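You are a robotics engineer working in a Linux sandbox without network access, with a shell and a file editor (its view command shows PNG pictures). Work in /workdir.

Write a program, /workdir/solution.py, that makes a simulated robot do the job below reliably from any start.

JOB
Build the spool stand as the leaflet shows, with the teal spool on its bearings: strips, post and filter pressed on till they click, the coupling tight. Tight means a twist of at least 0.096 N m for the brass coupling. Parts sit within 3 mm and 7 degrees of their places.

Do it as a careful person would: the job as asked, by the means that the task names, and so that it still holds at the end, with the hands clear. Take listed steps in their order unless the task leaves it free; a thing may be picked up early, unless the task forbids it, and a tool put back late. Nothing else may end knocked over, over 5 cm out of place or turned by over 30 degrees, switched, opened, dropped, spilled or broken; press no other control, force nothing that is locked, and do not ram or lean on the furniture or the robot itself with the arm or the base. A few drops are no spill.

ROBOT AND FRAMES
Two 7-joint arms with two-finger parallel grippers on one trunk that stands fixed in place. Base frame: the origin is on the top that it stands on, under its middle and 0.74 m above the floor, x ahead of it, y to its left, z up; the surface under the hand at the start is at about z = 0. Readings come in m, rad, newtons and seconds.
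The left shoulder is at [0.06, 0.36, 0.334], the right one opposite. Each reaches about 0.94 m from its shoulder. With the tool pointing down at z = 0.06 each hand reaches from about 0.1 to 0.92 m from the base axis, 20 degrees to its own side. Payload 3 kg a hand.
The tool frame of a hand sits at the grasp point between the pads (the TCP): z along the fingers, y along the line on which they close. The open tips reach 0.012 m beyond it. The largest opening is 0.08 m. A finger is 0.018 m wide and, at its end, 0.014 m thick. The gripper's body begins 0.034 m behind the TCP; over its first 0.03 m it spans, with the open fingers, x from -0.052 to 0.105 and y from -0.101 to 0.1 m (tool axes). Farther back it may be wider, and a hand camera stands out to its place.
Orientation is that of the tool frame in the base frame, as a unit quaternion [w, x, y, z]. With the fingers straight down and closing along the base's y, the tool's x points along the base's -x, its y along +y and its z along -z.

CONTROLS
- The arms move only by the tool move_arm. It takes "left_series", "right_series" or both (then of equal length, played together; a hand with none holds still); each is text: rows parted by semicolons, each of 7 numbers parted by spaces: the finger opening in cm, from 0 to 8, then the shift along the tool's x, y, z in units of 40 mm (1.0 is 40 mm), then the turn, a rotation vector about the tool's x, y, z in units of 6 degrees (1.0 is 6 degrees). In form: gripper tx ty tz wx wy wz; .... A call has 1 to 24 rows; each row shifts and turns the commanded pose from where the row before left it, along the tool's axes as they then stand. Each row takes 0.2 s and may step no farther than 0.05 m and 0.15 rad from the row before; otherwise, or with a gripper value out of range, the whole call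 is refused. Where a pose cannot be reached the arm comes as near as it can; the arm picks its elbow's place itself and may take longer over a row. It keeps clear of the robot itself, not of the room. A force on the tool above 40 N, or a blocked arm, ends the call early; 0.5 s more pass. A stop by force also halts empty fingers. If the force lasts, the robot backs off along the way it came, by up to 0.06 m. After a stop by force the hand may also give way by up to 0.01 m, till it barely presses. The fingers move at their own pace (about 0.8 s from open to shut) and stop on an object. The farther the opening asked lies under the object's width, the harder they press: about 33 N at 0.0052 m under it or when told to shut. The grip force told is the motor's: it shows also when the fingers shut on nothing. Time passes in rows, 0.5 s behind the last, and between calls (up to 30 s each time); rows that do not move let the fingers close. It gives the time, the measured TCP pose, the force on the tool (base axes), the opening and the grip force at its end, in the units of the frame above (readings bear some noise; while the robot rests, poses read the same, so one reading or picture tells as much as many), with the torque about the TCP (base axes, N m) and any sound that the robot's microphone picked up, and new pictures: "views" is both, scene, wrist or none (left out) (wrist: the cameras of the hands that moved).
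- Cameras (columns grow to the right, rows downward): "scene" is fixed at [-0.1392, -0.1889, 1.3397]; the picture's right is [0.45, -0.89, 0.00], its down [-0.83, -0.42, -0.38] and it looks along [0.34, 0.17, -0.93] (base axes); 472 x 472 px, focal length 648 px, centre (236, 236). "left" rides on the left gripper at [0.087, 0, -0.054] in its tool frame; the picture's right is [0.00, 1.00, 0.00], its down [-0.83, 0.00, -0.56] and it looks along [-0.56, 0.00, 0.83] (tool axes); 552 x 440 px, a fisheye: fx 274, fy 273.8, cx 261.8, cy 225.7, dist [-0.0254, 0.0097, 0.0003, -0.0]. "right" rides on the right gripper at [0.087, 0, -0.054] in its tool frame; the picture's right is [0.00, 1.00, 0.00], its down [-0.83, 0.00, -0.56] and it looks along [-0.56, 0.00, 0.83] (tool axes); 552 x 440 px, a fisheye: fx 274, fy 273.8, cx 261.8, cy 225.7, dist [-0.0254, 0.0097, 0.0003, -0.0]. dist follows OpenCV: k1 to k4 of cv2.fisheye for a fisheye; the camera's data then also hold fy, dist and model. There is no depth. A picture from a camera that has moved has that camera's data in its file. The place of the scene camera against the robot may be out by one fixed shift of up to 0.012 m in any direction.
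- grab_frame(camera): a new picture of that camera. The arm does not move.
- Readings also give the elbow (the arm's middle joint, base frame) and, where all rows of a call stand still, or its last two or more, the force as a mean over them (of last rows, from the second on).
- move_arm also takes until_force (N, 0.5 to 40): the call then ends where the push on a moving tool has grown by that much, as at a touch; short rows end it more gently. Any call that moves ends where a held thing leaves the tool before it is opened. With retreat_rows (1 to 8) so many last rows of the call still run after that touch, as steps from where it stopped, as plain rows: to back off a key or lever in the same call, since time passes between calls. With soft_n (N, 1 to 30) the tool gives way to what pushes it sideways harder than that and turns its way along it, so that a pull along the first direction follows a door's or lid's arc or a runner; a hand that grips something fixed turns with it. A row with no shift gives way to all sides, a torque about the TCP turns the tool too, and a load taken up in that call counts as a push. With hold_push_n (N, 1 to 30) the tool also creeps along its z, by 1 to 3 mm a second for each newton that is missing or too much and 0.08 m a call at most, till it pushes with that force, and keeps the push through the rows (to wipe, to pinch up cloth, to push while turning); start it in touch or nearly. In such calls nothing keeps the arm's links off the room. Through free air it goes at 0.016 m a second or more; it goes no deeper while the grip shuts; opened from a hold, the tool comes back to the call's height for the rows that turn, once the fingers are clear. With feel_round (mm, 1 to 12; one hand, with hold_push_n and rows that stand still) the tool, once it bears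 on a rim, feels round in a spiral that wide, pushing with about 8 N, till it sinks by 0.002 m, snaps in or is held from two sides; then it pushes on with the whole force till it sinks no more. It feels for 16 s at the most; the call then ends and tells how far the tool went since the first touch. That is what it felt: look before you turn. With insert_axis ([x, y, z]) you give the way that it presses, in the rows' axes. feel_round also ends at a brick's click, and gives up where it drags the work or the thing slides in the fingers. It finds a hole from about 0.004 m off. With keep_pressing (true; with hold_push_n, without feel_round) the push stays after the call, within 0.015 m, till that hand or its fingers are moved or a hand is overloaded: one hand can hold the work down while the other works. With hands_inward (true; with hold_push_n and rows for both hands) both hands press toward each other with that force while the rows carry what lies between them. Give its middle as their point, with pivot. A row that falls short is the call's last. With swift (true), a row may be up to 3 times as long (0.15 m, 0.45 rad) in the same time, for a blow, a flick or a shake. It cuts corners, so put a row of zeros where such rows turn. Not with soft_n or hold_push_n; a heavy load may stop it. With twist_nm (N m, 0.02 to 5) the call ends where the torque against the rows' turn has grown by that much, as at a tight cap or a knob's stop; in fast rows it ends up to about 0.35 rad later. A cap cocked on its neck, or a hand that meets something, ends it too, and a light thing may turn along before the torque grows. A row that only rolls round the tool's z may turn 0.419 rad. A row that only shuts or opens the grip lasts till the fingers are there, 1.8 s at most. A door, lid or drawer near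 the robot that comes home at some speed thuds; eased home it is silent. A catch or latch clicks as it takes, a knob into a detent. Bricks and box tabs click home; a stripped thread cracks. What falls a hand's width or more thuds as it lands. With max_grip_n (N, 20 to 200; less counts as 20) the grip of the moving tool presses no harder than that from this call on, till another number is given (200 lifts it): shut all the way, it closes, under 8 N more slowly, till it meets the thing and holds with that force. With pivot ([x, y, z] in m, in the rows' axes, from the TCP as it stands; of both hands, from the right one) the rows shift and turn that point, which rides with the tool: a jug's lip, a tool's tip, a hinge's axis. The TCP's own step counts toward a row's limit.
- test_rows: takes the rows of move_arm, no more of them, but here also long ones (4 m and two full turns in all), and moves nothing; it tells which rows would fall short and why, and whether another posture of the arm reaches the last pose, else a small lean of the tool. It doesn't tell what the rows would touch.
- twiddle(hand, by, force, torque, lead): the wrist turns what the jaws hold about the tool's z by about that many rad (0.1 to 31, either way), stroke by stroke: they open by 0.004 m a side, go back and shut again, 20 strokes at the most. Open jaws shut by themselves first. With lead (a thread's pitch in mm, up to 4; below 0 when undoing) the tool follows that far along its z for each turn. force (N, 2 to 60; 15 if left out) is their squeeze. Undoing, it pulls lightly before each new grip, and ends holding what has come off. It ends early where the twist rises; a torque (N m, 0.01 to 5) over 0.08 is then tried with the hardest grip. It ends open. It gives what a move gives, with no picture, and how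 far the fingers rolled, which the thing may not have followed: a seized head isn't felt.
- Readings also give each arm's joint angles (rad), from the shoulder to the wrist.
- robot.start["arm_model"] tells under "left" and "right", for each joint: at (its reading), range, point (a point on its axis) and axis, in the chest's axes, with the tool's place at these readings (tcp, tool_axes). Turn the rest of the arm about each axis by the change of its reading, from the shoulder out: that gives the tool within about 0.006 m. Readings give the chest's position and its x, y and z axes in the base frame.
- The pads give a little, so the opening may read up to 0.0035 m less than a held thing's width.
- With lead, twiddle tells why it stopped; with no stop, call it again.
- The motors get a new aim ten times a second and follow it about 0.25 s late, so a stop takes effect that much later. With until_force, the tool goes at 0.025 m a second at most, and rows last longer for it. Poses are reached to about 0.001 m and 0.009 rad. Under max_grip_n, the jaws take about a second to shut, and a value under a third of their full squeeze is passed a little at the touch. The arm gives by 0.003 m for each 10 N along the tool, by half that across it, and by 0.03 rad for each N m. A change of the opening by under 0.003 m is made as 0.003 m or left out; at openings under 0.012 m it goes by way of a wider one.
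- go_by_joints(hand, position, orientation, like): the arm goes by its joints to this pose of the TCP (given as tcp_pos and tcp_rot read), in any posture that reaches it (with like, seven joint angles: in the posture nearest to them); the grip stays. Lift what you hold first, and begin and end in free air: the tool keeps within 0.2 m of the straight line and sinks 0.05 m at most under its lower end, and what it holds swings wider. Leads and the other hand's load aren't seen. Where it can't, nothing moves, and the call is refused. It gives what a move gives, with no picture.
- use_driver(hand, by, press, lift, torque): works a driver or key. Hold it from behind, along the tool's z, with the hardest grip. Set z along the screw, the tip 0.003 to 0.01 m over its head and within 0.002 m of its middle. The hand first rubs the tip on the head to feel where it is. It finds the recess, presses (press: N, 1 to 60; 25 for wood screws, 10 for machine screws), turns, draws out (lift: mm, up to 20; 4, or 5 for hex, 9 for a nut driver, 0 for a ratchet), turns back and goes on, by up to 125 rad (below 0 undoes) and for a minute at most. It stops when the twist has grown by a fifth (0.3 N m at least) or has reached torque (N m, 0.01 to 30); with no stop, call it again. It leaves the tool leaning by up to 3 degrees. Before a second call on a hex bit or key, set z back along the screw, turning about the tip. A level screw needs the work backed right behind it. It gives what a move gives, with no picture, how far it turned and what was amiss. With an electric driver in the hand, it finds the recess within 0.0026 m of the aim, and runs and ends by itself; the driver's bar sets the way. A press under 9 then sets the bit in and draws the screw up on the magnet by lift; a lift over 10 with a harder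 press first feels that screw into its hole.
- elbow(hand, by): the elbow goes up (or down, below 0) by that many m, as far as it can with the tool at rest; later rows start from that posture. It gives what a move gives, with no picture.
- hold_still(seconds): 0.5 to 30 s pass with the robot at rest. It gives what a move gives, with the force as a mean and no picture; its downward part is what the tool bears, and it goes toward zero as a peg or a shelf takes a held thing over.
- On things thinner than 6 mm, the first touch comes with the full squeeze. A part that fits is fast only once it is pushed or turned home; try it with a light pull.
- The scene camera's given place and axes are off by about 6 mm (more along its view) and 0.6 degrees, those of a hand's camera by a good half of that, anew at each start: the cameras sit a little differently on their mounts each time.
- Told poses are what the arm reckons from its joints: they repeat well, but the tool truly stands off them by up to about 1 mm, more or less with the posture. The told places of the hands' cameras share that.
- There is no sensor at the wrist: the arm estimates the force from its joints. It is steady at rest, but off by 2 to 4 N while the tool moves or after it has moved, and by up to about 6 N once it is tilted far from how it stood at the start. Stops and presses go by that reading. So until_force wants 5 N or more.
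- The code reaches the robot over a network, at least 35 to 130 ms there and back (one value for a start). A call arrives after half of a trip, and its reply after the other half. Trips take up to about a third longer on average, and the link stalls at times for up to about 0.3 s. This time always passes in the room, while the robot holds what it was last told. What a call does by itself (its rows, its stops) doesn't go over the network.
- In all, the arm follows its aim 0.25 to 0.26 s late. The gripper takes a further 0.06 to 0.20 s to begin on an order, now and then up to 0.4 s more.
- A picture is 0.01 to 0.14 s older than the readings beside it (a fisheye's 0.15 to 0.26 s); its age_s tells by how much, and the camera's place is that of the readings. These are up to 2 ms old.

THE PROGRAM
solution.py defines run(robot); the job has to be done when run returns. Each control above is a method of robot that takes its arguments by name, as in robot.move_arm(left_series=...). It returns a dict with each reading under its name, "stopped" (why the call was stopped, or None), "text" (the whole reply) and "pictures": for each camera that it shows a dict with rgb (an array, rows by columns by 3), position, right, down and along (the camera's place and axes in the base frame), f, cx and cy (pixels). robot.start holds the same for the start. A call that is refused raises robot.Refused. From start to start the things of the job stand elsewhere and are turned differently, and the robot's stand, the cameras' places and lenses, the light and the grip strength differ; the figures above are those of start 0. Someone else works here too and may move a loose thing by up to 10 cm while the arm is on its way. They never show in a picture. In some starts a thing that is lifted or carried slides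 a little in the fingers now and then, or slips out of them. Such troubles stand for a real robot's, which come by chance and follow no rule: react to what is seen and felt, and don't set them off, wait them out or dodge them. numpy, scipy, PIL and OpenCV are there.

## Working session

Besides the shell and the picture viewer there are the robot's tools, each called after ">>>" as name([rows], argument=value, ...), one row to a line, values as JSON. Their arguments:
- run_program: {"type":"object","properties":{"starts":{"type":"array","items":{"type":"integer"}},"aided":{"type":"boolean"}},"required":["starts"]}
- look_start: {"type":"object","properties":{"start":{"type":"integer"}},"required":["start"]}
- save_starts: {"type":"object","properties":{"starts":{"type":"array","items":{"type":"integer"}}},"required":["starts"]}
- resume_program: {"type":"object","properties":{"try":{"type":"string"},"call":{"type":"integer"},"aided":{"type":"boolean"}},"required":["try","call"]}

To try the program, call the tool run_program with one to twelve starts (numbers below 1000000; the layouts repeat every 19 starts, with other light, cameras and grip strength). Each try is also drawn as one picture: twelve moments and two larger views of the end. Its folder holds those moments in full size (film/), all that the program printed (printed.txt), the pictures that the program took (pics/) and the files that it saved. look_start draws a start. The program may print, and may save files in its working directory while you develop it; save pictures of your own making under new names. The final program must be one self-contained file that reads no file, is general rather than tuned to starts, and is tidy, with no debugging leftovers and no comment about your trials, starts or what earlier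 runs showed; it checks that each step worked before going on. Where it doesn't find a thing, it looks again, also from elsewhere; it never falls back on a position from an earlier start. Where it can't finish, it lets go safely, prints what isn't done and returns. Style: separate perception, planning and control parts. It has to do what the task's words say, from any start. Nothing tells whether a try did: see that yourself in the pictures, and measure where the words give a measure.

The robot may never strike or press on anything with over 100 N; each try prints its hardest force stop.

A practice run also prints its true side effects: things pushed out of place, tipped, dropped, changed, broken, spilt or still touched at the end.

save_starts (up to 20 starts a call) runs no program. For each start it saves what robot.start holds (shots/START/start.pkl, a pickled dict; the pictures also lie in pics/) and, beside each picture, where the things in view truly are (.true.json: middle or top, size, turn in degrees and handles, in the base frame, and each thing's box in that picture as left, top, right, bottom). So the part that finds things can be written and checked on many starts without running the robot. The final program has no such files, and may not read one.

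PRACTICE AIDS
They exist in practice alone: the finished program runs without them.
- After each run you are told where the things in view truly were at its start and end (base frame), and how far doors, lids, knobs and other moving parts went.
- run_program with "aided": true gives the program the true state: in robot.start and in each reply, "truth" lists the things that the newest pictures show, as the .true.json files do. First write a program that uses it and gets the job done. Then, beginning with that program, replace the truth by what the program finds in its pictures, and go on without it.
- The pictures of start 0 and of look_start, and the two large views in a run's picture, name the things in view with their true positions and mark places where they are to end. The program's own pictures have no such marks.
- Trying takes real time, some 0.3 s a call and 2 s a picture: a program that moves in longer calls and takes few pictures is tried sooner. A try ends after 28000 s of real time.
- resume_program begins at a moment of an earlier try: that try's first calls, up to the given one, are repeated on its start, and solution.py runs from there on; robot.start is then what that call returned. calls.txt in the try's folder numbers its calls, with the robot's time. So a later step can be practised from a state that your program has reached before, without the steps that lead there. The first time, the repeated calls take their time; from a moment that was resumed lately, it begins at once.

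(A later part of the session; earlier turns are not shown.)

>>> run_program(starts=[23,24,25,27], aided=true)

```text
start 23: the program ran to its end; ended at 1660 s after 1177 calls; force stops 0; side effects: none; picture: runs/074_start23/film.png
truly, at the start (base frame, m): white stand base middle [0.402, -0.024, 0.007], turned -47.0 degrees; blue side frame middle [0.184, -0.017, 0.012], turned -142.0 degrees; blue side frame middle [0.474, 0.269, 0.012], turned 7.0 degrees; ball bearing middle [0.235, -0.171, 0.015], turned -90.0 degrees; ball bearing middle [0.277, -0.171, 0.015], turned -90.0 degrees; ball bearing middle [0.319, -0.171, 0.015], turned -90.0 degrees; ball bearing middle [0.361, -0.171, 0.015], turned -90.0 degrees; teal filament spool middle [0.433, -0.259, 0.084], turned 16.0 degrees; yellow cover strip middle [0.404, 0.16, 0.005], turned -82.0 degrees; yellow cover strip middle [0.466, 0.157, 0.005], turned -90.0 degrees; blue guide post middle [0.308, 0.226, 0.01], turned -23.0 degrees; brass coupling middle [0.3, 0.369, 0.009], turned 173.0 degrees; pink dust filter middle [0.195, 0.112, 0.011], turned -5.0 degrees; leaflet middle [0.634, -0.02, 0.133], turned -90.0 degrees; blue radio module middle [0.425, -0.395, 0.007], turned -90.0 degrees; grey spool chock middle [0.433, -0.259, 0.011], turned -74.0 degrees
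truly, at the end (base frame, m): white stand base middle [0.337, 0.006, 0.007], turned -51.0 degrees; blue side frame middle [0.302, 0.01, 0.027], turned -141.0 degrees; blue side frame middle [0.333, -0.03, 0.027], turned 39.0 degrees; ball bearing middle [0.335, 0.04, 0.037], turned -139.0 degrees; ball bearing middle [0.265, -0.017, 0.037], turned 58.0 degrees; ball bearing middle [0.37, -0.005, 0.037], turned 38.0 degrees; teal filament spool middle [0.317, -0.01, 0.116], turned 39.0 degrees; yellow cover strip middle [0.34, -0.039, 0.037], turned 39.0 degrees; yellow cover strip middle [0.294, 0.018, 0.037], turned -141.0 degrees; blue guide post middle [0.397, 0.053, 0.042], turned -51.0 degrees; brass coupling middle [0.397, 0.053, 0.083], turned 159.0 degrees; pink dust filter middle [0.397, 0.053, 0.101], turned 57.0 degrees; green motor driver middle [0.415, -0.45, 0.011], turned -90.0 degrees; purple motor driver middle [0.365, -0.45, 0.011], turned -90.0 degrees; green motor driver middle [0.365, -0.395, 0.011], turned -90.0 degrees; blue radio module middle [0.425, -0.395, 0.007], turned -90.0 degrees
Trouble: the strip is not where it should be.
done 12 calls 1177

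start 24: the program crashed; ended at 2784 s after 1998 calls; force stops 0; side effects: none; picture: runs/074_start24/film.png
truly, at the start (base frame, m): white stand base middle [0.395, -0.046, 0.007], turned 90.0 degrees; blue side frame middle [0.301, 0.091, 0.012], turned -137.0 degrees; blue side frame middle [0.391, 0.301, 0.012], turned 57.0 degrees; ball bearing middle [0.263, -0.137, 0.015], turned -116.0 degrees; ball bearing middle [0.301, -0.155, 0.015], turned -116.0 degrees; ball bearing middle [0.339, -0.173, 0.015], turned -116.0 degrees; ball bearing middle [0.377, -0.192, 0.015], turned -116.0 degrees; teal filament spool middle [0.381, -0.283, 0.084], turned 6.0 degrees; yellow cover strip middle [0.426, 0.109, 0.005], turned -90.0 degrees; yellow cover strip middle [0.488, 0.083, 0.005], turned -86.0 degrees; blue guide post middle [0.207, 0.325, 0.01], turned -177.0 degrees; brass coupling middle [0.584, 0.279, 0.009], turned 122.0 degrees; pink dust filter middle [0.115, 0.198, 0.011], turned 176.0 degrees; grey spool chock middle [0.381, -0.283, 0.011], turned -84.0 degrees; blue radio module middle [0.425, -0.395, 0.007], turned -90.0 degrees; leaflet middle [0.634, -0.02, 0.133], turned -90.0 degrees
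truly, at the end (base frame, m): white stand base middle [0.323, -0.023, 0.007], turned 88.0 degrees; blue side frame middle [0.348, -0.049, 0.027], turned -2.0 degrees; blue side frame middle [0.35, 0.001, 0.027], turned 178.0 degrees; ball bearing middle [0.303, -0.051, 0.037], turned -20.0 degrees; ball bearing middle [0.393, -0.055, 0.037], turned 176.0 degrees; ball bearing middle [0.395, 0.004, 0.037], turned 176.0 degrees; ball bearing middle [0.305, 0.008, 0.037], turned 175.0 degrees; teal filament spool middle [0.381, -0.283, 0.084], turned 6.0 degrees; yellow cover strip middle [0.426, 0.109, 0.005], turned -90.0 degrees; yellow cover strip middle [0.488, 0.083, 0.005], turned -86.0 degrees; blue guide post middle [0.207, 0.325, 0.01], turned -177.0 degrees; brass coupling middle [0.584, 0.279, 0.009], turned 122.0 degrees; pink dust filter middle [0.115, 0.198, 0.011], turned 176.0 degrees; grey bearing holder middle [0.32, -0.164, 0.008], turned -116.0 degrees; leaflet middle [0.634, -0.02, 0.133], turned -90.0 degrees; grey spool chock middle [0.381, -0.283, 0.011], turned -84.0 degrees
Trouble: the left hand is shut and empty.
Trouble: no bearing is to be found.
Trouble: no bearing is to be found.
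Trouble: no bearing is to be found.
Trouble: no bearing is to be found.
crashed: ValueError('<<run_path>.Part object at 0x7f6d3147d1d0> is not in list')
Traceback (most recent call last):
  File "solution.py", line 3071, in run
    checkpoint(CREW[0], f'{CALLS[0]:04d}'); log('END', len(CREW[0].cell.done), f'{time.time() - t0:.0f}s'); print('done', len(CREW[0].cell.done), 'calls', CALLS[0])
    ~~~~~~~~~~^^^^^^^^^^^^^^^^^^^^^^^^^^^^
  File "solution.py", line 2978, in checkpoint
    pickle.dump(state_of(crew), open(f'ck_{name}.pkl', 'wb')); log('CHECKPOINT', name)
                ~~~~~~~~^^^^^^
  File "solution.py", line 2974, in state_of
    parts=[(p.kind.name, c.parts.index(p.carrier) if isinstance(p.carrier, Body) else p.carrier, p.place.pose, p.place.spread) for p in c.parts],
                         ~~~~~~~~~~~~~^^^^^^^^^^^
ValueError: <<run_path>.Part object at 0x7f6d3147d1d0> is not in list

start 25: the program ran to its end; ended at 1510 s after 1112 calls; force stops 0; side effects: none; picture: runs/074_start25/film.png
truly, at the start (base frame, m): white stand base middle [0.356, -0.013, 0.007], turned -99.0 degrees; blue side frame middle [0.194, 0.147, 0.012], turned -14.0 degrees; blue side frame middle [0.203, 0.346, 0.012], turned 62.0 degrees; ball bearing middle [0.371, -0.137, 0.015], turned -121.0 degrees; ball bearing middle [0.408, -0.158, 0.015], turned -121.0 degrees; ball bearing middle [0.444, -0.179, 0.015], turned -121.0 degrees; ball bearing middle [0.48, -0.201, 0.015], turned -121.0 degrees; teal filament spool middle [0.393, -0.302, 0.084], turned -27.0 degrees; yellow cover strip middle [0.42, 0.136, 0.005], turned -83.0 degrees; yellow cover strip middle [0.499, 0.065, 0.005], turned -99.0 degrees; blue guide post middle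 [0.339, 0.219, 0.01], turned -45.0 degrees; brass coupling middle [0.474, 0.244, 0.009], turned 49.0 degrees; pink dust filter middle [0.411, 0.248, 0.011], turned -70.0 degrees; leaflet middle [0.634, -0.02, 0.133], turned -90.0 degrees; grey bearing holder middle [0.426, -0.169, 0.008], turned -121.0 degrees; grey spool chock middle [0.393, -0.302, 0.011], turned -117.0 degrees
truly, at the end (base frame, m): white stand base middle [0.357, -0.017, 0.007], turned -103.0 degrees; blue side frame middle [0.326, -0.035, 0.027], turned -13.0 degrees; blue side frame middle [0.338, 0.014, 0.027], turned 167.0 degrees; ball bearing middle [0.295, 0.027, 0.037], turned -19.0 degrees; ball bearing middle [0.382, 0.007, 0.037], turned -29.0 degrees; teal filament spool middle [0.332, -0.011, 0.116], turned -13.0 degrees; yellow cover strip middle [0.324, -0.047, 0.037], turned -13.0 degrees; yellow cover strip middle [0.34, 0.025, 0.037], turned -13.0 degrees; blue guide post middle [0.431, -0.034, 0.042], turned 77.0 degrees; brass coupling middle [0.431, -0.034, 0.083], turned -73.0 degrees; pink dust filter middle [0.431, -0.034, 0.101], turned 47.0 degrees; leaflet middle [0.634, -0.02, 0.133], turned -90.0 degrees; leaflet middle [0.634, -0.62, 0.133], turned -90.0 degrees
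Trouble: the left hand is shut and empty.
done 12 calls 1112

start 27: the program ran to its end; ended at 1587 s after 1208 calls; force stops 0; side effects: none; picture: runs/074_start27/film.png
truly, at the start (base frame, m): white stand base middle [0.398, 0.093, 0.007], turned -101.0 degrees; blue side frame middle [0.201, 0.249, 0.012], turned -102.0 degrees; blue side frame middle [0.157, 0.055, 0.012], turned -115.0 degrees; ball bearing middle [0.221, -0.072, 0.015], turned -82.0 degrees; ball bearing middle [0.263, -0.066, 0.015], turned -82.0 degrees; ball bearing middle [0.304, -0.061, 0.015], turned -82.0 degrees; ball bearing middle [0.346, -0.055, 0.015], turned -82.0 degrees; teal filament spool middle [0.243, -0.18, 0.084], turned 6.0 degrees; yellow cover strip middle [0.369, 0.287, 0.005], turned -60.0 degrees; yellow cover strip middle [0.443, 0.243, 0.005], turned -91.0 degrees; blue guide post middle [0.357, 0.417, 0.01], turned 149.0 degrees; brass coupling middle [0.524, 0.313, 0.009], turned 178.0 degrees; pink dust filter middle [0.541, 0.444, 0.011], turned 151.0 degrees; leaflet middle [0.62, 0.073, 0.133], turned -88.0 degrees; grey bearing holder middle [0.284, -0.063, 0.008], turned -82.0 degrees; blue radio module middle [0.425, -0.295, 0.007], turned -90.0 degrees
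truly, at the end (base frame, m): white stand base middle [0.401, 0.101, 0.007], turned -103.0 degrees; blue side frame middle [0.381, 0.131, 0.027], turned 167.0 degrees; blue side frame middle [0.37, 0.082, 0.027], turned -13.0 degrees; ball bearing middle [0.426, 0.124, 0.037], turned 167.0 degrees; ball bearing middle [0.326, 0.089, 0.037], turned -12.0 degrees; teal filament spool middle [0.376, 0.107, 0.116], turned -13.0 degrees; yellow cover strip middle [0.368, 0.071, 0.037], turned 167.0 degrees; yellow cover strip middle [0.384, 0.142, 0.037], turned 167.0 degrees; blue guide post middle [0.475, 0.084, 0.042], turned 77.0 degrees; brass coupling middle [0.475, 0.084, 0.083], turned 47.0 degrees; pink dust filter middle [0.475, 0.084, 0.101], turned -45.0 degrees; grey spool chock middle [0.243, -0.18, 0.011], turned -84.0 degrees; grey bearing holder middle [0.284, -0.063, 0.008], turned -82.0 degrees; purple motor driver middle [0.315, -0.295, 0.011], turned -90.0 degrees; green motor driver middle [0.365, -0.295, 0.011], turned -90.0 degrees; blue radio module middle [0.425, -0.295, 0.007], turned -90.0 degrees
Trouble: the arms find no free way.
done 12 calls 1208
```

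```bash
cd /workdir; grep -n ">>\|TROUBLE\|LOSE" runs/074_start24/log.txt | cut -c1-170 | sed -n 1,200p | grep -v look_at | tail -50; for s in 23 25 27; do grep -B1 "TROUBLE" runs/074_start$s/log.txt | cut -c1-250; done
```

```text
202:[203] >> pick_up bearing left tilt-24 c0.1
225:[222] >> hand_over bearing tilt-30 [  0.   5. -11.]
249:[247] >> bring ('bearing', 1, 1) right tilt-30 c0.6
283:[285] >> do_step ('bearing', 1, -1)
285:[285] >> pick_up bearing right tilt-24 c0.1
306:[302] >> hand_over bearing tilt-20 [ 0.  4. -9.]
331:[328] >> bring ('bearing', 1, -1) left tilt-20 c0.3
335:[331] TROUBLE the left hand is shut and empty @ check_grip:2058<swing:2131<go:2203<bring:2594<_brought:3045<do_step:2861
336:[331] >> back_off
338:[331] LOSE bearing [ 0.422 -0.072  0.211]
340:[332] >> review
450:[476] >> do_step ('bearing', 1, -1)
452:[476] >> pick_up bearing left tilt-12 c0.1
471:[494] >> hand_over bearing tilt-20 [ 0.  4. -9.]
497:[521] >> bring ('bearing', 1, -1) right tilt-20 c1.0
543:[566] >> do_step ('bearing', -1, 1)
545:[566] >> pick_up bearing left tilt-12 c0.1
568:[588] >> hand_over bearing tilt-20 [ 0.  4. -9.]
593:[614] >> bring ('bearing', -1, 1) right tilt-20 c0.4
634:[652] >> do_step ('bearing', -1, -1)
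636:[652] >> nudge bearing
649:[664] LOSE bearing [ 0.487 -0.108  0.013]
650:[664] >> review
830:[899] TROUBLE no bearing is to be found @ take:2506<fetch:2533<do_step:2859
831:[899] >> back_off
833:[899] >> review
994:[1107] >> do_step ('bearing', -1, -1)
996:[1107] TROUBLE no bearing is to be found @ take:2506<fetch:2533<do_step:2859
997:[1107] >> back_off
999:[1107] >> review
1061:[1187] >> do_step ('bearing', -1, -1)
1063:[1187] >> nudge bearing
1074:[1197] LOSE bearing [ 0.498 -0.095  0.01 ]
1075:[1197] >> review
1256:[1429] TROUBLE no bearing is to be found @ take:2506<fetch:2533<do_step:2859
1257:[1429] >> back_off
1259:[1429] >> review
1436:[1657] >> do_step ('bearing', -1, -1)
1438:[1657] TROUBLE no bearing is to be found @ take:2506<fetch:2533<do_step:2859
1439:[1657] >> back_off
1441:[1657] >> review
1462:[1684] >> do_step ('bearing', -1, -1)
1464:[1684] >> nudge bearing
1475:[1694] LOSE bearing [ 0.414 -0.113  0.011]
1476:[1694] >> review
1486:[1708] LOSE bearing [ 0.431 -0.047  0.038]
1497:[1721] LOSE frame [ 0.386 -0.042  0.028]
1653:[1918] >> pick_up bearing right tilt0 c0.0
1673:[1934] >> hand_over bearing tilt-30 [  0.   5. -11.]
1696:[1958] >> bring ('bearing', -1, -1) left tilt-30 c0.7
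[692]    fit st 0.00 n106 [-0. -0.  0. -0.  0.  0.]
[692] TROUBLE the strip is not where it should be @ sight:2225<come_down:2335<pick_up:2346
[830]   t=1018.1 go_b l [455.6 231.9 187.6] F [ 1.5  0.1 -1.1] w0.0 g30  miss1.42 stopped (left hand): the held thing left the tool; the commanded pose is now the measured one heard: thud
[830] TROUBLE the left hand is shut and empty @ check_grip:2058<swing:2131<go:2203<hand_over:2421
[827]   t=984.0 move r [423.6 121.3  98.5] F [ 0.5  1.2 -0.9] w33.5 g0 {'max_grip_n': 200}  
[827] TROUBLE the arms find no free way @ go:2198<travel:2207<come_down:2331<pick_up:2346
```

```bash
cd /workdir; cat dev/src/68_survey.py dev/src/30_cell.py dev/src/25_find.py
```

```text
# ======================================================================================
# Control: looking round
# ======================================================================================

def survey(crew):
    """Pictures of the whole table from above, two with each hand; after a trouble, from other places."""
    def overhead(side, y):
        x, z, tilt = (0.4, 0.32, 30 * DEG) + crew.rng.uniform(-1, 1, 3) * (0.04, 0.025, 6 * DEG) * min(crew.troubles, 1)
        crew.arms[side].reach(shift(x, y, z) @ DOWN @ turn(y=tilt), step=0.04)
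        return crew.look(side)[0]

    left, right = max(0.33, crew.arms["left"].pose[1, 3]), crew.arms["right"].pose[1, 3]
    views = [overhead("right", right - 0.03), overhead("left", max(left - 0.22, right + 0.27)), overhead("left", left)]
    return views + [overhead("right", min(right + 0.18, left - 0.3))]


def look_from_round(crew, side, target, distances, rounds):
    """Views of the target by one hand, one for each round's slants, from directions that differ."""
    views = []
    for slants in rounds:
        def penalty(tool):
            return 8 * tool[2, 3] + sum(3 * max(0, 1.6 - apart(tool, view.tools[side].pose)[1]) for view in views)

        if crew.go_and_look(side, target, distances, slants, penalty):
            views += crew.look(side)
    return views


def calibrate(crew, views):
    """Finds how each camera sits on its hand, by looking at the base from several sides; gives all views."""
    cell = crew.cell
    for side in SIDES:
        views = views + look_from_round(crew, side, cell.base.middle(), (0.15, 0.2, 0.27), ((5, 20), (35, 45), (25, 40)))
    fit(views, [cell.base], cell.parts, (20, 14, 8, 4))
    if agreement(fit(views, cell.lying("base", "frame", "strip"), cell.parts), cell.base) < 0.7:
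        raise Trouble("the pictures of the base do not agree")
    for lens in crew.lenses.values():
        lens.prior, lens.spread = lens.pose, lens.spread * 1e-4
    return views


def take_stock(crew):
    """Finds the room's walls and the parts of the kit."""
    first = crew.look(*SIDES)
    views = survey(crew)
    furnish(crew.cell, views, first)
    for name in ("frame", "strip"):
        find_loose(crew.cell, KINDS[name], views)
    views = calibrate(crew, views)
    for name in ("post", "bearing", "filter", "coupling"):
        find_loose(crew.cell, KINDS[name], views)
    if crew.cell.missing():
        review(crew)


def start_over(crew):
    for side in SIDES:
        crew.go(crew.route().to(side, crew.homes[side]))
    crew.forget()


def look_at(crew, place):
    """Views of a place on the table from several sides, by an empty hand if one gets there."""
    cell = crew.cell
    distances = (0.33, 0.38) if KINDS["spool"] in cell.missing() else (0.18, 0.23, 0.28, 0.34)
    for side in sorted(SIDES, key=lambda side: (bool(cell.held_by(side)), -place[1] * crew.kinematics[side].shoulder[1])):
        views = look_from_round(crew, side, place, distances, ((5, 20, 35), (25, 40), (25, 40)))
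        if views:
            break
    return views


def review(crew):
    """Looks again at the base and wherever something went amiss, and goes on over the table while a part is missing."""
    cell, seen = crew.cell, []
    cell.hints.insert(0, cell.base.middle())
    rows = np.arange(cell.left_edge - 0.14, cell.open_air[0, 1] - 0.25, -0.22)
    grid = sorted((np.array([x, y, 0]) for x in (0.4, 0.17, 0.62) for y in rows), key=lambda spot: -np.linalg.norm(spot - cell.hints[-1]))
    while cell.hints or grid and cell.missing():
        place = (cell.hints or grid).pop()
        if all(np.linalg.norm((place - other)[:2]) > 0.07 for other in seen):
            seen.append(place)
            revise(cell, look_at(crew, place), place)


# ======================================================================================
# What is known of the room and the things in it
# ======================================================================================

TABLE = Boxes.spans((-400, 1200, -1500, 1500, -100, 0))
CAMERA_POLE = Boxes.spans((-60, 48, -48, 48, 0, 70), (-150, 55, -45, 45, 70, 130), (-250, 20, -120, 45, 130, 1300))
AIR = np.array([(0.03, -1, 0), (1, 1, 0.58)])           # two corners of the space in which the hands move

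# What stays behind when a part is taken, in the part's axes: the spool's chock, and a piece of the bearings' holder.
STANDS = {"spool": Boxes.spans((-54, 54, -84, -61, -38, 38)), "bearing": Boxes.spans((-22, 22, -22, 22, -14.5, -4))}

# How far seated parts may be off their places, and the point about which a frame leans in its slot.
PLAY = {"frame": (0.2, 0.25, 0.2, 0.25, 1.5, 0.3), "bearing": (0.1, 0.1, 1.5, 1, 1, 0), "post": (0.2, 0.3),
        "coupling": (0.2, 0.2, 0.6, 0.3, 0.3, 8)}
FRAME_FOOT = np.array([0, -30, PLATE / 2]) * MM


class Part(Body):
    """A body of the kit; while a hand holds it, with its grasp, and with the pick and the pose that it was taken from."""

    def __init__(self, kind, pose, leans=False):
        self.kind, self.name, self.grasp, self.origin = kind, kind.name, None, None
        self.spread = LEANING if leans else LYING       # of its place while it lies about
        super().__init__(kind.shape, pose, self.spread)

    def hand_to(self, carrier, pose, *spread):
        self.carrier, self.place = carrier, Guess(pose, spread)

    def boxes(self):
        return self.shape.boxes.moved(self.pose())


class Cell:
    """The fixed obstacles and the parts."""

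    def __init__(self, hands):
        """Till the survey has told more, only the air between and above the hands counts as free."""
        self.left_edge = max(hands["left"][1, 3] + 0.125, 0.49)
        self.far_edge = max(hand[0, 3] for hand in hands.values()) + 0.07
        self.fixtures = Boxes.spans((100, 1200, -1500, 1500, 0, 190))
        self.stands = {}        # the chock and the holder, by the parts that were found on them
        self.open_air = AIR     # the space low over the open table, in which parts are carried
        self.parts = []
        self.fitted = {}        # the part of each step that is on its seat
        self.done = set()       # the steps whose part is also fast, as far as it has to be
        self.hints = []         # places near which lost parts may be
        self.workplace = None   # the pose of the base that was last found good for the work

    @property
    def base(self):
        return self.of_kind("base")[0]

    def with_parts(self, parts):
        """A cell like this one with only those parts in it."""
        twin = copy.copy(self)
        twin.parts, twin.fitted = parts, {step: part for step, part in self.fitted.items() if part in parts}
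        return twin

    def movables(self):
        """The parts that may be moved out of the way."""
        return [part for part in self.lying() if part not in self.stands]

    def enter(self, kind, pose, leans=False):
        part = Part(kind, pose, leans)
        self.parts.append(part)
        if kind.name == "spool" or kind.name == "bearing" and abs(pose[2, 3] - kind.rests[0][2, 3]) < 1.6 * MM and not leans:
            self.stands[part] = STANDS[kind.name].moved(pose)
        return part

    def seat(self, part, seat, spin=UPRIGHT):
        pivot = FRAME_FOOT * (part.name == "frame")
        part.carrier, part.place = seat.carrier, Guess(seat.pose @ spin, PLAY.get(part.name, (0, 0)), pivot)
        self.fitted[seat.step] = part

    def lose(self, part, near):
        """Forgets a part that is not where it was thought to be, and all that sat on it."""
        for other in [other for other in self.parts if other.carrier is part]:
            self.lose(other, near)
        self.parts.remove(part)
        if not part.origin:
            self.stands.pop(part, None)
        self.fitted = {step: other for step, other in self.fitted.items() if other is not part}
        self.done &= set(self.fitted)
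        self.hints.append(np.array([near[0], near[1], 0]))

    def next_step(self):
        return next((step for step in STEPS if step not in self.done), None)

    def missing(self):
        return [kind for kind in KINDS.values() if len(self.of_kind(kind.name)) < kind.count]

    def of_kind(self, name):
        return [part for part in self.parts if part.name == name]

    def held_by(self, side):
        return next((part for part in self.parts if part.carrier == side), None)

    def carried(self):
        return self.held_by("left") or self.held_by("right")

    def lying(self, *names):
        """The parts on the table: all but the base, or those with these names."""
        return [part for part in self.parts if part.carrier is None and (part.name in names if names else part.name != "base")]

    def standing(self):
        return [part for part in self.parts if part.carrier not in SIDES]

    def landmarks(self):
        """The parts that are fast on the base and tell its place well."""
        return [part for step, part in self.fitted.items() if step in self.done and part.name in ("frame", "bearing", "post")]

    def rails(self):
        """The frames in the base with what sits on them."""
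        return [part for part in self.fitted.values() if part.name in ("frame", "bearing", "strip")]

    def room(self):
        walls = Boxes.spans((-400, 1200, self.left_edge / MM + 5, 2000, 0, 1500), (self.far_edge / MM + 5, 2000, -1500, 1500, 0, 1500))
        return sum(self.stands.values(), CAMERA_POLE + walls + self.fixtures)

    def obstacles(self, without=(), table=TABLE):
        return sum((part.boxes() for part in self.standing() if part not in without), table + self.room())

    def may_lie(self, body):
        """Whether a body could lie where it is: on the table or the base, and clear of the fixtures and the other parts."""
        middle, bottom = body.middle(), apply(body.pose(), body.shape.corners)[:, 2].min()
        others = [part for part in self.standing() if part.name != "base" or middle[2] < BASE_TOP * MM]
        boxes = sum((part.boxes() for part in others), self.fixtures + CAMERA_POLE)
        afloat = bottom > 12.5 * MM and self.base.boxes().distances(middle[None] * (1, 1, 0)).min() > 0
        within = -0.1 < middle[0] < self.far_edge and middle[1] < self.left_edge and bottom > -4 * MM
        double = any(np.linalg.norm(middle - other.middle()) < 0.02 for other in self.standing() if other.shape is body.shape)
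        return within and not afloat and not double and boxes.distances(middle[None]).min() > 3 * MM

    def may_have_gone(self, part):
        """Whether a part is loose, or sits on the stand without being fast or held by another."""
        steps = {one: step for step, one in self.fitted.items()}
        if part not in steps or steps[part] not in self.done:
            return part.name != "base"
        follower = {"frame": ("bearing", *steps[part][1:], 1), "bearing": ("strip", *steps[part][1:2])}.get(part.name)
        return bool(follower) and follower not in self.fitted


def furnish(cell, views, far_views):
    """Enters the walls, the leaflet, the base and the spool into the cell."""
    left_edge, far_edge = find_table_edges(views + far_views)
    bases, spools = (find(KINDS[name], views) for name in ("base", "spool"))
    if None in (left_edge, far_edge) or not bases or bases[0][0] < 0.6 or not spools or spools[0][0] < 0.5:
        raise Trouble("the table's edges, the base or the spool are not in sight")
    base, spool = bases[0][1], spools[0][1]
    score, leaflet = find_leaflet(views, far_edge, base.middle()[1])
    if score < 0.4:
        raise Trouble("the leaflet is not in sight")
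    # To the right of the spool lie the things of another job, with a leaflet of their own.
    corner = apply(leaflet.pose(), (0.21, 0, 0))
    other_leaflet = Boxes.spans((0, 900, 0, 297, -200, 2)).moved(shift(*corner) @ turn(z=-np.pi / 2) @ turn(x=LEAFLET_SLOPE))
    other_things = Boxes.spans((250, 600, -1200, spool.middle()[1] / MM - 75, 0, 45))
    cell.left_edge, cell.far_edge = left_edge, far_edge
    cell.fixtures = LEAFLET.boxes.moved(leaflet.pose()) + other_leaflet + other_things
    cell.open_air = np.array([(0.16, spool.middle()[1] + 0.06, 0), (leaflet.pose()[0, 3] - 0.02, left_edge - 0.08, 0.3)])
    cell.enter(KINDS["base"], base.pose())
    cell.enter(KINDS["spool"], label_first(views, spool))


def label_first(views, spool):
    """The spool's pose with its axis towards its label."""
    return spool.pose() @ turn(y=np.pi * (label_side(views, spool) < 0))


def find_loose(cell, kind, views):
    """Enters the missing parts of this kind that the views show lying in their usual way."""
    for score, body in find(kind, views, cell.standing()):
        if score > 0.3 and kind in cell.missing() and cell.may_lie(body):
            cell.enter(kind, body.pose())


def find_strays(cell, kind, views, place):
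    """Enters missing parts that lie near the place, in whatever way; those farther off are noted for a closer look."""
    rests = kind.rests + [shift(z=BASE_TOP * MM) @ kind.resting(attitude) for attitude in kind.attitudes]
    found = [(score, body) for score, body in find(kind, views, cell.standing(), rests) if cell.may_lie(body)]
    if not found or found[0][0] < 0.88:
        found += find(kind, views, cell.standing(), [kind.resting(turn(x=k * np.pi / 6)) for k in range(12)], leaning=True)
    for score, body in sorted(found, key=lambda one: -one[0]):
        if score > 0.2 and kind in cell.missing() and cell.may_lie(body):
            if np.linalg.norm((body.middle() - place)[:2]) > 0.08:
                return cell.hints.append(body.middle() * (1, 1, 0))
            pose = label_first(views, body) if kind.name == "spool" else body.pose()
            cell.enter(kind, pose, leans=body.place.spread[3] > DEG or score < 0.45)


def seek_on_seat(cell, views, part):
    """Seeks a part on its seat and on the way there; gives the agreement (None if it is hidden) and how it stands off the seat."""
    seated, found = part.place, []
    for height in np.array([0, 4, 8, 12]) * MM:
        part.place = Guess(shift(z=height) @ seated.prior, (2, 3))
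        edges = fit(views, [part], cell.parts)
        part.place.prior = seated.prior
        found += [(agreement(edges, part) - 10 * height, part.place.offset())] * in_sight(edges, part)
        if not found or found[-1][0] > 0.7:
            break
    part.place = seated
    return max(found, key=lambda one: one[0], default=(None, np.zeros(6)))


def find_on_seat(cell, seat, views):
    """Enters a missing part if the views show it on its seat."""
    trial = cell.with_parts(cell.parts + [Part(KINDS[seat.name], UPRIGHT)])
    trial.seat(trial.parts[-1], seat)
    if (seek_on_seat(trial, views, trial.parts[-1])[0] or 0) > 0.6:
        cell.parts, cell.fitted = trial.parts, trial.fitted


def follow_base(cell, views):
    """Corrects the base's place if the views show it well."""
    base, known = cell.base.doubt(*LYING), cell.base.pose()
    edges = track(views, [base, *cell.landmarks()], cell.parts, {base: NUDGED})
    if agreement(edges, base, 100) < 0.5:
        found = find(KINDS["base"], views) if in_sight(edges, base, 100) else []
        base.hand_to(None, next((body.pose() for score, body in found if score > 0.5), known), *LYING)


def has_gone(cell, part, views):
    if part.carrier:
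        score, _ = seek_on_seat(cell, views, part)
        return score is not None and score < 0.2
    edges = fit(views, [part.doubt(*part.spread)], cell.parts, (5, 3, 2))
    return in_sight(edges, part, 24) and agreement(edges, part) < 0.45


def revise(cell, views, place):
    """Brings the cell up to date by views of a place: where the base is, which parts are gone, and which turn up."""
    views = [view.steadied(0.7, 0.1) for view in views]
    follow_base(cell, views)
    for part in cell.standing():
        near = part in cell.parts and np.linalg.norm((part.middle() - place)[:2]) < 0.13
        if near and cell.may_have_gone(part) and has_gone(cell, part, views):
            cell.lose(part, part.middle())
    step = cell.next_step()
    if step and step not in cell.fitted and KINDS[step[0]] in cell.missing():
        find_on_seat(cell, seat_of(cell, step), views)
    for kind in cell.missing():
        find_strays(cell, kind, views, place)


# ======================================================================================
# Perception: finding things
# ======================================================================================

LYING = (6, 6, 0.5, 0.1, 0.1, 8)                # the spread of a thing on the table
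RESTING = (0.7, 0.7, 0.4, 0.05, 0.05, 0.4)      # of one that has just been seen from nearly the same place
NUDGED = (15, 15, 0.5, 0.1, 0.1, 10)            # of one that has been pushed
LEANING = (8, 8, 6, 9, 9, 9)                    # and of one that leans on another


def patches(view, colour, known):
    """The pixels of each patch of that colour, without those of the known bodies that have it."""
    taken = np.zeros(view.size[::-1], np.uint8)
    for body in known:
        points = apply(body.pose(view.tools), body.shape.points)
        if colour in [COLOURS[index] for index in body.shape.piece_colours if index >= 0] and view.shows(points).any():
            cv2.fillConvexPoly(taken, cv2.convexHull(view.project(points).round().astype(np.int32)), 1)
    for mask in view.masks(colour):
        mask = mask & ~cv2.dilate(taken, np.ones((5, 5)))
        _, labels, stats, _ = cv2.connectedComponentsWithStats(cv2.morphologyEx(mask, cv2.MORPH_CLOSE, np.ones((3, 3))))
        for label in np.nonzero(stats[1:, cv2.CC_STAT_AREA] >= 20)[0] + 1:
            x, y, width, depth, area = stats[label]
            yield np.argwhere(labels[y:y + depth, x:x + width] == label)[::1 + area // 600, ::-1] + (x, y)


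def blobs(view, kind, rest, known):
    """Patches of the kind's colour and size: for each, its points on the level of the part's upper half."""
    corners = apply(rest, kind.shape.corners)
    size = np.ptp(corners, axis=0)
    height = corners[:, 2].min() + 0.7 * size[2]
    for pixels in patches(view, kind.colour, known):
        points = view.on_level(pixels, height)
        if np.linalg.norm(points.mean(0)[:2] - view.camera[:2, 3]) < 1.3 * (view.camera[2, 3] - height):
            _, sides, _ = cv2.minAreaRect(points[:, :2].astype(np.float32))
            slack = 0.6 * size[2] + 6 * MM
            if all(0.55 * wanted < seen < 1.15 * wanted + slack for seen, wanted in zip(sorted(sides), sorted(size[:2]))):
                yield points


def covered(view, body, points):
    """The share of the points that lie, as the camera sees them, on the body."""
    local = inverse(body.pose(view.tools))
    return np.isfinite(body.shape.hits(apply(local, view.camera[:3, 3]), apply(local, points)).min(1)).mean()


def poses_on_blob(kind, rest, points):
    """First guesses of how a part lies whose patch has these points."""
    centre, sides, angle = cv2.minAreaRect(points[:, :2].astype(np.float32))
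    size = np.ptp(apply(rest, kind.shape.corners), axis=0)[:2]
    yaw = angle * DEG + (np.argmax(sides) - np.argmax(size)) * np.pi / 2
    turns = 2 if size.max() > 1.8 * size.min() and kind.name != "spool" else 1 if np.ptp(size) < 0.1 * MM else 8
    return [shift(*centre) @ turn(z=yaw + k * 2 * np.pi / turns) @ rest for k in range(turns)]


def candidates(kind, views, rest, known):
    """Bodies that lie so and match a patch in one view, each with that view and the patch's points."""
    seen = [(view, points) for view in map(View.steadied, views) for points in blobs(view, kind, rest, known)]
    tried = []
    for view, points in sorted(seen, key=lambda one: np.linalg.norm(one[1].mean(0) - one[0].camera[:3, 3])):
        if sum(np.linalg.norm(points.mean(0) - middle) < 0.6 * kind.shape.radius for middle in tried) >= 2:
            continue
        tried.append(points.mean(0))
        span = kind.shape.radius / np.linalg.norm(points.mean(0) - view.camera[:3, 3]) * view.focal[0]
        trials = []
        for pose in poses_on_blob(kind, rest, points):
            body = Body(kind.shape, pose, (10, 10, 0.5, 0.1, 0.1, 20))
            edges = fit([view], [body], known, np.clip(span * np.array([0.3, 0.2, 0.1, 0.03]), 2, 16))
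            trials.append((agreement(edges, body) + covered(view, body, points), body))
        trials = [body for score, body in sorted(trials, key=lambda trial: -trial[0]) if score > 1.15]
        other_way_round = [body for body in trials if apart(body.pose(), trials[0].pose())[1] > 2.6]
        yield from ((body, view, points) for body in trials[:1] + other_way_round[:1])


def find(kind, views, known=(), rests=None, leaning=False):
    """What may be parts of this kind, as (score, body), the likeliest first. Leaning parts need only lie near one of the rests."""
    found, coarse = [], (28, 20, 14, 10, 7) if kind.name == "spool" else (14, 10, 7) * leaning
    for rest in rests or kind.rests[:1]:
        for body, view, points in candidates(kind, views, rest, known):
            cameras = [other.steadied(0.7, 0.1) if rests else other.steadied(3, 0.4) for other in views]
            edges = fit(cameras, [body.doubt(*LEANING) if leaning else body], known, coarse + (4, 2.5, 2))
            found.append((agreement(edges, body) + covered(view, body, points) / 2 - 0.5 - 0.1 * leaning, body))
    return sorted(found, key=lambda one: -one[0])


def turn_round(views, body, others):
    """Turns a lying body over, or end for end, if the views bear that out much better; tells whether they do."""
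    views, middle, others = [view.steadied() for view in views], body.shape.middle, [one for one in others if one is not body]
    twin = Body(body.shape, body.pose() @ shift(*middle) @ UPSIDE_DOWN @ shift(*-middle), NUDGED)
    marks = [np.concatenate([e.agreeing() for e in fit(views, [one], others, reaches)] + [np.zeros(1)])
             for one, reaches in ((body, (2,)), (twin, (36, 24, 16, 10, 6, 3, 2)))]
    before, after = ((2 * agreeing - 1).sum() / max(map(len, marks)) for agreeing in marks)
    if after > before + 0.2:
        body.place = twin.place
    return body.place is twin.place


def label_side(views, spool):
    """Whether the spool's label is on the face towards which its axis points (1) or on the other (-1)."""
    best, side = 0, 1
    for view, face in itertools.product(views, (1, -1)):
        points = apply(spool.pose(), layers(ring(36), 28 * face, ring(44), 28 * face, ring(52), 28 * face) * MM)
        facing = face * unit(view.camera[:3, 3] - spool.middle()) @ spool.pose()[:3, 2] * view.shows(points).mean() ** 4
        if facing > best:
            bright = view.sample(view.brightness, view.project(points)[None]) > 0.6
            best, side = facing, face if bright.mean() > 0.06 else -face
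    return side


def find_table_edges(views):
    """The y of the table's left edge and the x of its far edge, from the orange band; None where it is not seen."""
    points = []
    for view in views:
        mask = view.masks("orange")[0].astype(np.uint8)
        thin = mask & ~cv2.dilate(cv2.morphologyEx(mask, cv2.MORPH_OPEN, np.ones((9, 9))), np.ones((5, 5)))
        points.append(view.on_level(np.argwhere(thin)[:, ::-1], 0)[:, :2])
    points = np.vstack(points)
    edges = []
    for axis, least in ((1, 0.42), (0, 0.6)):
        kept = points[(points[:, axis] > least) & (np.abs(points) < 1.3).all(1)]
        places = np.arange(least, 1.3, 0.004)
        lengths = [len(np.unique((kept[np.abs(kept[:, axis] - place) < 0.008, 1 - axis] / 0.01).round())) for place in places]
        near = kept[np.abs(kept[:, axis] - places[np.argmax(lengths)]) < 0.012, axis]
        edges.append(np.median(near) if max(lengths) >= 12 else None)
    return edges


def find_leaflet(views, far_edge, beside):
    """The leaning leaflet that stands before the far edge, within 0.25 m of that y; as (score, body)."""
    attitude = turn(z=-np.pi / 2) @ turn(x=LEAFLET_SLOPE)
    places = np.array([(x, y, 0) for x in far_edge - np.arange(0.17, 0.28, 0.006) for y in beside + np.arange(-0.25, 0.25, 0.008)])
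    low = LEAFLET.points[:, 1] < 0.15
    points = apply(attitude, LEAFLET.points[low]) + places[:, None]
    outward = 0.008 * LEAFLET.others[low] @ attitude[:3, :3].T
    scores = np.zeros(len(places))
    for view in views:
        inner, outer = (view.sample(view.key("white") + 2 * view.key("brass"), view.project(points + s * outward)) for s in (-1, 1))
        scores += (np.clip(inner - outer, -0.2, 0.4) * view.shows(points.reshape(-1, 3)).reshape(inner.shape)).sum(1)
    body = Body(LEAFLET, shift(*places[np.argmax(scores)]) @ attitude, (10, 10, 0.5, 0.1, 0.1, 4))
    return agreement(fit([view.steadied(2, 0.3) for view in views], [body], (), (10, 6, 4, 2)), body), body
```

```bash
cd /workdir; sed -n '331,346p;440,452p' runs/074_start24/log.txt | cut -c1-200; grep -n "ENTER\|enter\|LOSE" runs/074_start24/log.txt | cut -c1-150 | head -30; sed -n '634,664p' runs/074_start24/log.txt | cut -c1-200; cat dev/harness.py | head -120 | cut -c1-220
```

```text
[328] >> bring ('bearing', 1, -1) left tilt-20 c0.3
[329]   t=392.0 go_b r [ 451.  -277.7  250.7] F [-1.2  1.8 -3. ] w31.5 g0   
[330]   t=393.4 go_b r [ 547.5 -261.6  532.8] F [-2.1  0.1 -1.1] w31.5 g0   
[331]   t=395.8 go_b l [421.7 -71.7 211. ] F [-1.8 -0.3 -0.2] w0.0 g26   stopped (left hand): the held thing left the tool; the commanded pose is now the measured one heard: thud
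[331] TROUBLE the left hand is shut and empty @ check_grip:2058<swing:2131<go:2203<bring:2594<_brought:3045<do_step:2861
[331] >> back_off
[331] CHECKPOINT 0331
[331] LOSE bearing [ 0.422 -0.072  0.211]
[332]   t=397.0 move l [421.6 -71.7 210.9] F [-1.7 -0.3 -0.2] w8.1 g0 {'max_grip_n': 200}  
[332] >> review
[332] >> look_at 
[333]   t=398.8 go_b l [480.2 222.8 203.7] F [-1.   0.1  0.4] w8.1 g0   
[334]   t=400.5 go_b r [410.  -67.1 190.3] F [-3.6 -0.8 -1. ] w31.5 g0   
[335]   t=401.8 move r [409.8 -67.4  79.2] F [-2.4  1.5 -1.3] w31.5 g0   
[338]   t=404.6 go_b l [435.9 261.6 205.2] F [ 0.1 -0.9  0.7] w8.1 g0   
[339]   t=406.7 go_b r [418.7 -90.8 190. ] F [-1.2  0.4 -1. ] w31.5 g0   
[463]   t=613.8 move r [ 495.6 -152.2   73.4] F [ 0.1 -0.8 -2.3] w31.5 g0   
[466]   t=617.2 go_b r [495.5 -87.8 189.9] F [-0.1  0.5 -1.4] w31.5 g0   
[467]   t=617.9 move r [495.8 -87.5 168.5] F [-1.3  0.5 -2.2] w31.5 g0   
[470]   t=621.0 go_b l [404.8 251.7 236.8] F [-2.7 -0.6 -0.2] w8.1 g0   
[471]   t=623.9 go_b r [ 532.  -142.7  216.2] F [-0.4  0.3 -1.6] w31.5 g0  miss0.11 
[472]   t=626.8 go_b r [ 557.9 -171.4  277.6] F [ 0.4  1.2 -0.7] w31.5 g0   
[473]   t=627.9 go_b r [ 609.3 -171.1  223.2] F [ 0.6  1.2 -1.1] w31.5 g0   
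[474]   t=628.6 move r [ 609.1 -171.1  223.3] F [ 0.6  1.1 -1.1] w31.5 g0   
[476] enter bearing mid [ 0.522 -0.144  0.013] up [0.03 0.9  0.43] LEANS
[476]    revise base [   0.41    0.31   -0.11] r[0.01 0.02 0.09]
[476] >> do_step ('bearing', 1, -1)
[476] CHECKPOINT 0476
[476] >> pick_up bearing left tilt-12 c0.1
6:[15] enter base mid [ 0.392 -0.047  0.007] up [ 0. -0.  1.] 
7:[15] enter spool mid [ 0.38  -0.284  0.084] up [ 0.  1. -0.] 
8:[15] enter frame mid [0.298 0.091 0.012] up [-0.  0.  1.] 
9:[15] enter frame mid [0.386 0.302 0.012] up [-0. -0.  1.] 
10:[15] enter strip mid [0.425 0.11  0.005] up [ 0. -0.  1.] 
11:[15] enter strip mid [0.486 0.083 0.005] up [-0.  0.  1.] 
30:[45] enter post mid [0.205 0.326 0.01 ] up [-0.  1. -0.] 
31:[45] enter bearing mid [ 0.376 -0.192  0.014] up [-0. -0.  1.] 
32:[45] enter bearing mid [ 0.263 -0.137  0.014] up [-0. -0.  1.] 
33:[45] enter bearing mid [ 0.301 -0.155  0.014] up [-0.  0.  1.] 
34:[45] enter bearing mid [ 0.339 -0.174  0.014] up [-0. -0.  1.] 
35:[45] enter filter mid [0.119 0.197 0.011] up [0. 1. 0.] 
36:[45] enter coupling mid [0.584 0.28  0.009] up [ 0.  1. -0.] 
338:[331] LOSE bearing [ 0.422 -0.072  0.211]
448:[476] enter bearing mid [ 0.522 -0.144  0.013] up [0.03 0.9  0.43] LEANS
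649:[664] LOSE bearing [ 0.487 -0.108  0.013]
1059:[1187] enter bearing mid [ 0.509 -0.123  0.01 ] up [-0.02  1.    0.04] LEANS
1074:[1197] LOSE bearing [ 0.498 -0.095  0.01 ]
1460:[1684] enter bearing mid [ 0.494 -0.113  0.011] up [0.   0.85 0.52] LEANS
1475:[1694] LOSE bearing [ 0.414 -0.113  0.011]
1486:[1708] LOSE bearing [ 0.431 -0.047  0.038]
1487:[1708] enter bearing mid [ 0.487 -0.116  0.003] up [0. 0. 1.] 
1497:[1721] LOSE frame [ 0.386 -0.042  0.028]
1498:[1721] enter frame mid [ 0.348 -0.016  0.028] up [0.   1.   0.03] LEANS
[652] >> do_step ('bearing', -1, -1)
[652] CHECKPOINT 0652
[652] >> nudge bearing
[653]   t=831.8 move l [221.6 -46.2 152.6] F [-1.8  0.7 -0.6] w5.4 g0 {'max_grip_n': 200}  
[654]   t=833.3 move r [430.2 -58.5 190.9] F [-1.2  1.5  0.1] w27.9 g0   
[655]   t=834.9 go_b r [ 475.6 -248.6  226. ] F [-1.   1.2 -0.8] w27.9 g0   
[656]   t=837.0 go_b r [ 426.9 -449.8  255. ] F [-1.4  1.4 -1.8] w27.9 g0   
[657]   t=838.4 go_b l [ 350.9 -127.   187.7] F [-1.8  0.7  0.3] w5.4 g0   
[658]   t=839.8 go_b l [ 508.8 -143.7  190.2] F [-0.9  0.7  0.8] w5.4 g0   
[659]   t=841.1 move l [ 509.3 -143.7   97.7] F [-1.6 -0.6  0.1] w5.4 g0   
[660]   t=842.2 move l [ 527.1 -143.7   50.4] F [-0.3  0.6  0.1] w5.4 g0   
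[661]   t=844.5 move l [ 525.4 -144.1   35.2] F [-1.2 -0.8  0.5] w5.4 g0 {'until_force': 6}  stopped in row 8 (left hand): the force on the tool changed by as much as was asked; the commanded pose now
[662]   t=847.6 move l [ 490.2 -108.7   28.8] F [-1.4  1.1  2.8] w5.4 g0 {'hold_push_n': 7, 'insert_axis': [0.3420201433256688, -0.0, 0.9396926207859084]}  
[663]   t=848.7 move l [ 490.4 -108.3   42.5] F [-0.9  0.8 -1.4] w5.4 g0   
[664]   t=850.0 move l [ 473.2 -109.2   91.5] F [-2.3 -1.1 -0.4] w5.4 g0   
[664] LOSE bearing [ 0.487 -0.108  0.013]
[664] >> review
[664] >> look_at 
[665]   t=851.6 move l [ 473.7 -109.6  188.2] F [-0.5 -1.6 -0.7] w5.4 g0   
[666]   t=853.3 go_b l [472.1 184.7 280.7] F [-0.9  0.4 -0.4] w5.4 g0   
[667]   t=856.2 go_b r [ 461.8 -130.3  190.2] F [-2.3 -0.6 -1. ] w27.9 g0  miss0.12 
[668]   t=857.7 move r [ 461.6 -130.2   73.3] F [-2.2  0.5 -1.9] w27.9 g0   
[671]   t=861.8 go_b r [467.1 -75.7 189.7] F [ 0.  -0.1 -1.7] w27.9 g0   
[672]   t=863.1 move r [467.6 -75.4  70.8] F [-2.2  1.  -0.5] w27.9 g0   
[675]   t=867.0 go_b r [477.4 -90.3 127. ] F [-1.9  1.3 -0.2] w27.9 g0   
[676]   t=869.5 go_b r [ 501.5 -121.5  190.3] F [-0.3  1.9  0.6] w27.9 g0  miss0.12 
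[677]   t=870.8 move r [ 501.8 -121.5   78.1] F [-0.3  0.2 -0.3] w27.9 g0   
[679]    revise base [   1.94   -3.95    0.06] r[0.   0.   0.42]
[679] >> look_at 
[680]   t=877.8 move r [ 501.3 -122.2  190.2] F [-0.2  0.5  0.5] w27.9 g0   
[681]   t=880.0 go_b r [ 294.4 -166.4  189.7] F [-0.5  0.8 -1.1] w27.9 g0   
# ---- dev harness ----
import pickle, time, os, traceback
np.set_printoptions(precision=3, suppress=True, linewidth=170)
_log = None
CALLS = [0]; TROUBLES = [0]; MAX_TROUBLES = 6
def log(*a):
    global _log
    if _log is None: _log = open('log.txt', 'w')
    print(f"[{CALLS[0]}]", *a, file=_log, flush=True)
exec(open('/workdir/dev/dbg.py').read())
_call = Link.call
def _logged(self, name, **kw):
    try:
        r = _call(self, name, **kw)
    except Trouble as t:
        log('REFUSED', name, t, {k: np.round(v, 3) if isinstance(v, list) else v for k, v in kw.items()}, [np.round(self.readings[s + '_joint angles'], 2) for s in SIDES]); raise
    CALLS[0] += 1
    if name not in ('grab_frame', 'hold_still'):
        sd = kw.get('hand') or ('left' if 'left_series' in kw else 'right')
        extra = [l for l in r['text'].split('\n') if l and not l.startswith(('left_', 'right_', 'clock', 'chest', 'truth', 'head', 'stopped')) and 'joints allow' not in l]
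        opts = {k: v for k, v in kw.items() if k not in ('left_series', 'right_series', 'position', 'orientation', 'like', 'hand')}
        miss = np.abs(np.array(r[sd + '_joint angles']) - kw['like']).max() if 'like' in kw else 0
        log(f"  t={r['clock']:.1f}", name[:4], sd[0], np.round(np.array(r[sd + '_tcp_pos']) / MM, 1), 'F', np.round(r[sd + '_wrist_force'], 1), f"w{r[sd + '_gripper_width'] / MM:.1f} g{r[sd + '_grasp_force']:.0f}", opts 
    return r
Link.call = _logged
_look = Crew.look
def _looked(self, *sides, **kw):
    V = _look(self, *sides, **kw)
    for v in V:
        v.tag = f"{CALLS[0]:04d}_{v.side}"
    return V
Crew.look = _looked
_View = View.__init__
def _vinit(self, picture, *a):
    _View(self, picture, *a); self.picture = picture
View.__init__ = _vinit
def dump_views(name, V, crew):
    pickle.dump(dict(S=[dict(pic=v.picture, side=v.side, tools={s: t.prior for s, t in v.tools.items()}, openings=v.openings) for v in V], state=state_of(crew)), open(name + '.pkl', 'wb'))
def save_im(name, im): cv2.imwrite(name + '.png', np.ascontiguousarray(im[..., ::-1]))
def state_of(crew):
    c = crew.cell
    return dict(le=c.left_edge, fe=c.far_edge, fx=(c.fixtures.poses, c.fixtures.halves), calls=CALLS[0], fitted={k: c.parts.index(p) for k, p in c.fitted.items()}, stands2=[(c.parts.index(p) if p in c.parts else None, b.
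                origins=[p.origin and (p.origin[0].side, all_grasps(p).index(p.origin[0].grasp), p.origin[1]) for p in c.parts],
                priors=[p.place.prior for p in c.parts], grasps=[p.grasp and all_grasps(p).index(p.grasp) for p in c.parts], rng=pickle.dumps(crew.rng),
                parts=[(p.kind.name, c.parts.index(p.carrier) if isinstance(p.carrier, Body) else p.carrier, p.place.pose, p.place.spread) for p in c.parts],
                lenses={s: (l.pose, l.spread) for s, l in crew.lenses.items()}, arms={s: (a.aim, a.grip) for s, a in crew.arms.items()},
                readings={k: v for k, v in crew.link.readings.items() if k not in ('pictures', 'truth')})
def checkpoint(crew, name):
    pickle.dump(state_of(crew), open(f'ck_{name}.pkl', 'wb')); log('CHECKPOINT', name)
def restored(robot, path):
    d = pickle.load(open(path, 'rb'))
    robot_start = dict(d['readings']); robot_start.update(robot.start)
    class R:
        start = robot_start
        def __getattr__(self, k): return getattr(robot, k)
    crew = Crew(R()); restore_state(crew, d); CALLS[0] = d['calls']
    for s, (aim, grip) in d['arms'].items(): crew.arms[s].aim, crew.arms[s].grip = aim, grip
    return crew
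def guarded(body):
    def run(robot):
        box = {}
        try:
            body(robot, box)
        except Exception as e:
            log(traceback.format_exc()); print('failed:', e)
            if 'crew' in box: checkpoint(box['crew'], 'fail')
    return run
_fit = fit
SAVE_FITS = [True]
def fit(views, bodies, others=(), reaches=(9, 5, 2.5, 2)):
    edges = _fit(views, bodies, others, reaches)
    import inspect
    who = [f.function for f in inspect.stack()[1:4]]
    if SAVE_FITS[0] and not {'find', 'find_leaflet', 'candidates', 'has_gone', 'follow_base', 'find_on_seat'} & set(who) and 0 < len(views) <= 4 and 'revise' not in who and all(hasattr(v, 'tag') for v in views):
        os.makedirs('fits', exist_ok=True)
        for v in views:
            try: save_im('fits/' + v.tag, draw(v, edges, 560))
            except Exception as e: log('draw', e)
        pickle.dump(dict(S=[dict(pic=v.picture, side=v.side, tools={s: t.prior for s, t in v.tools.items()}, openings=v.openings) for v in views], state=state_of(CREW[0]), truth=CREW[0].link.readings.get('truth')), open(
        log('   fit', *[f"{getattr(b, 'name', '?')[:2]} {agreement(edges, b):.2f} n{sum(len(e.index) for e in edges if e.body is b)} {np.round(b.place.offset() / np.repeat([MM, DEG], 3), 1) if b.name != 'bearing' or b.ca
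    return edges
CREW = [None]
_Crew = Crew.__init__
def _cinit(self, robot):
    _Crew(self, robot); CREW[0] = self
Crew.__init__ = _cinit

NAMES = dict(base='stand base', frame='side frame', bearing='ball bearing', strip='cover strip', post='guide post', coupling='brass coupling', filter='dust filter', spool='teal')
_sight = Crew.sight
def _sighted(self, sides, parts, trusted):
    V = _sight(self, sides, parts, trusted); T = self.link.readings.get('truth'); out = []
    for p in parts if T else ():
        m = p.middle(V[0].tools); c = [np.array(t['centre']) for t in T if NAMES[p.name] in t['name']]
        if c: out.append(f"{p.name}{np.round((m - min(c, key=lambda x: np.linalg.norm(x - m))) / MM, 1)}")
    if out: log('   err', *out)
    return V
Crew.sight = _sighted
def traced(name):
    f = globals()[name]
    def g(*a, **k):
        log('>>', name, *[getattr(x, 'step', None) or getattr(x, 'name', None) or (x if isinstance(x, (tuple, str)) else '') or (f"{x.side} tilt{x.grasp.tilt} c{x.cost:.1f}" if isinstance(x, Pick) else f"tilt{x.tilt} {np
        if name == 'back_off' and TROUBLES[0] >= MAX_TROUBLES and len(CREW[0].cell.done) < 12: raise SystemError('early stop')
        if name in ('do_step', 'place_base', 'back_off'): checkpoint(CREW[0], f'{CALLS[0]:04d}')
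        try: return f(*a, **k)
        except Trouble as t:
            if not getattr(t, 'told', 0): t.told = 1; TROUBLES[0] += 1; log('TROUBLE', t, '@', '<'.join(f'{x.name}:{x.lineno}' for x in traceback.extract_tb(t.__traceback__)[::-1] if x.name not in ('g', '_logged', '_sigh
            raise
    globals()[name] = g
for _n in 'do_step place_base back_off review nudge pick_up lay slide hand_over put_back take_stock look_at'.split(): traced(_n)
_revise = revise
def revise(cell, views, place):
    if views: dump_views('rev_' + views[-1].tag, views, CREW[0])
    b = cell.base.pose(); _revise(cell, views, place); log('   revise base', pp(inverse(b) @ cell.base.pose()))
_bring = Job.bring
def _brought(self):
    checkpoint(self.crew, f'{CALLS[0]:04d}'); log('>> bring', self.seat.step, self.arm.side, f'tilt{self.fitting.hold.tilt} c{self.fitting.cost:.1f}'); _bring(self)
Job.bring = _brought
_lose = Cell.lose
def _lost(self, part, near): log('LOSE', part.name, np.round(near, 3)); _lose(self, part, near)
Cell.lose = _lost
```

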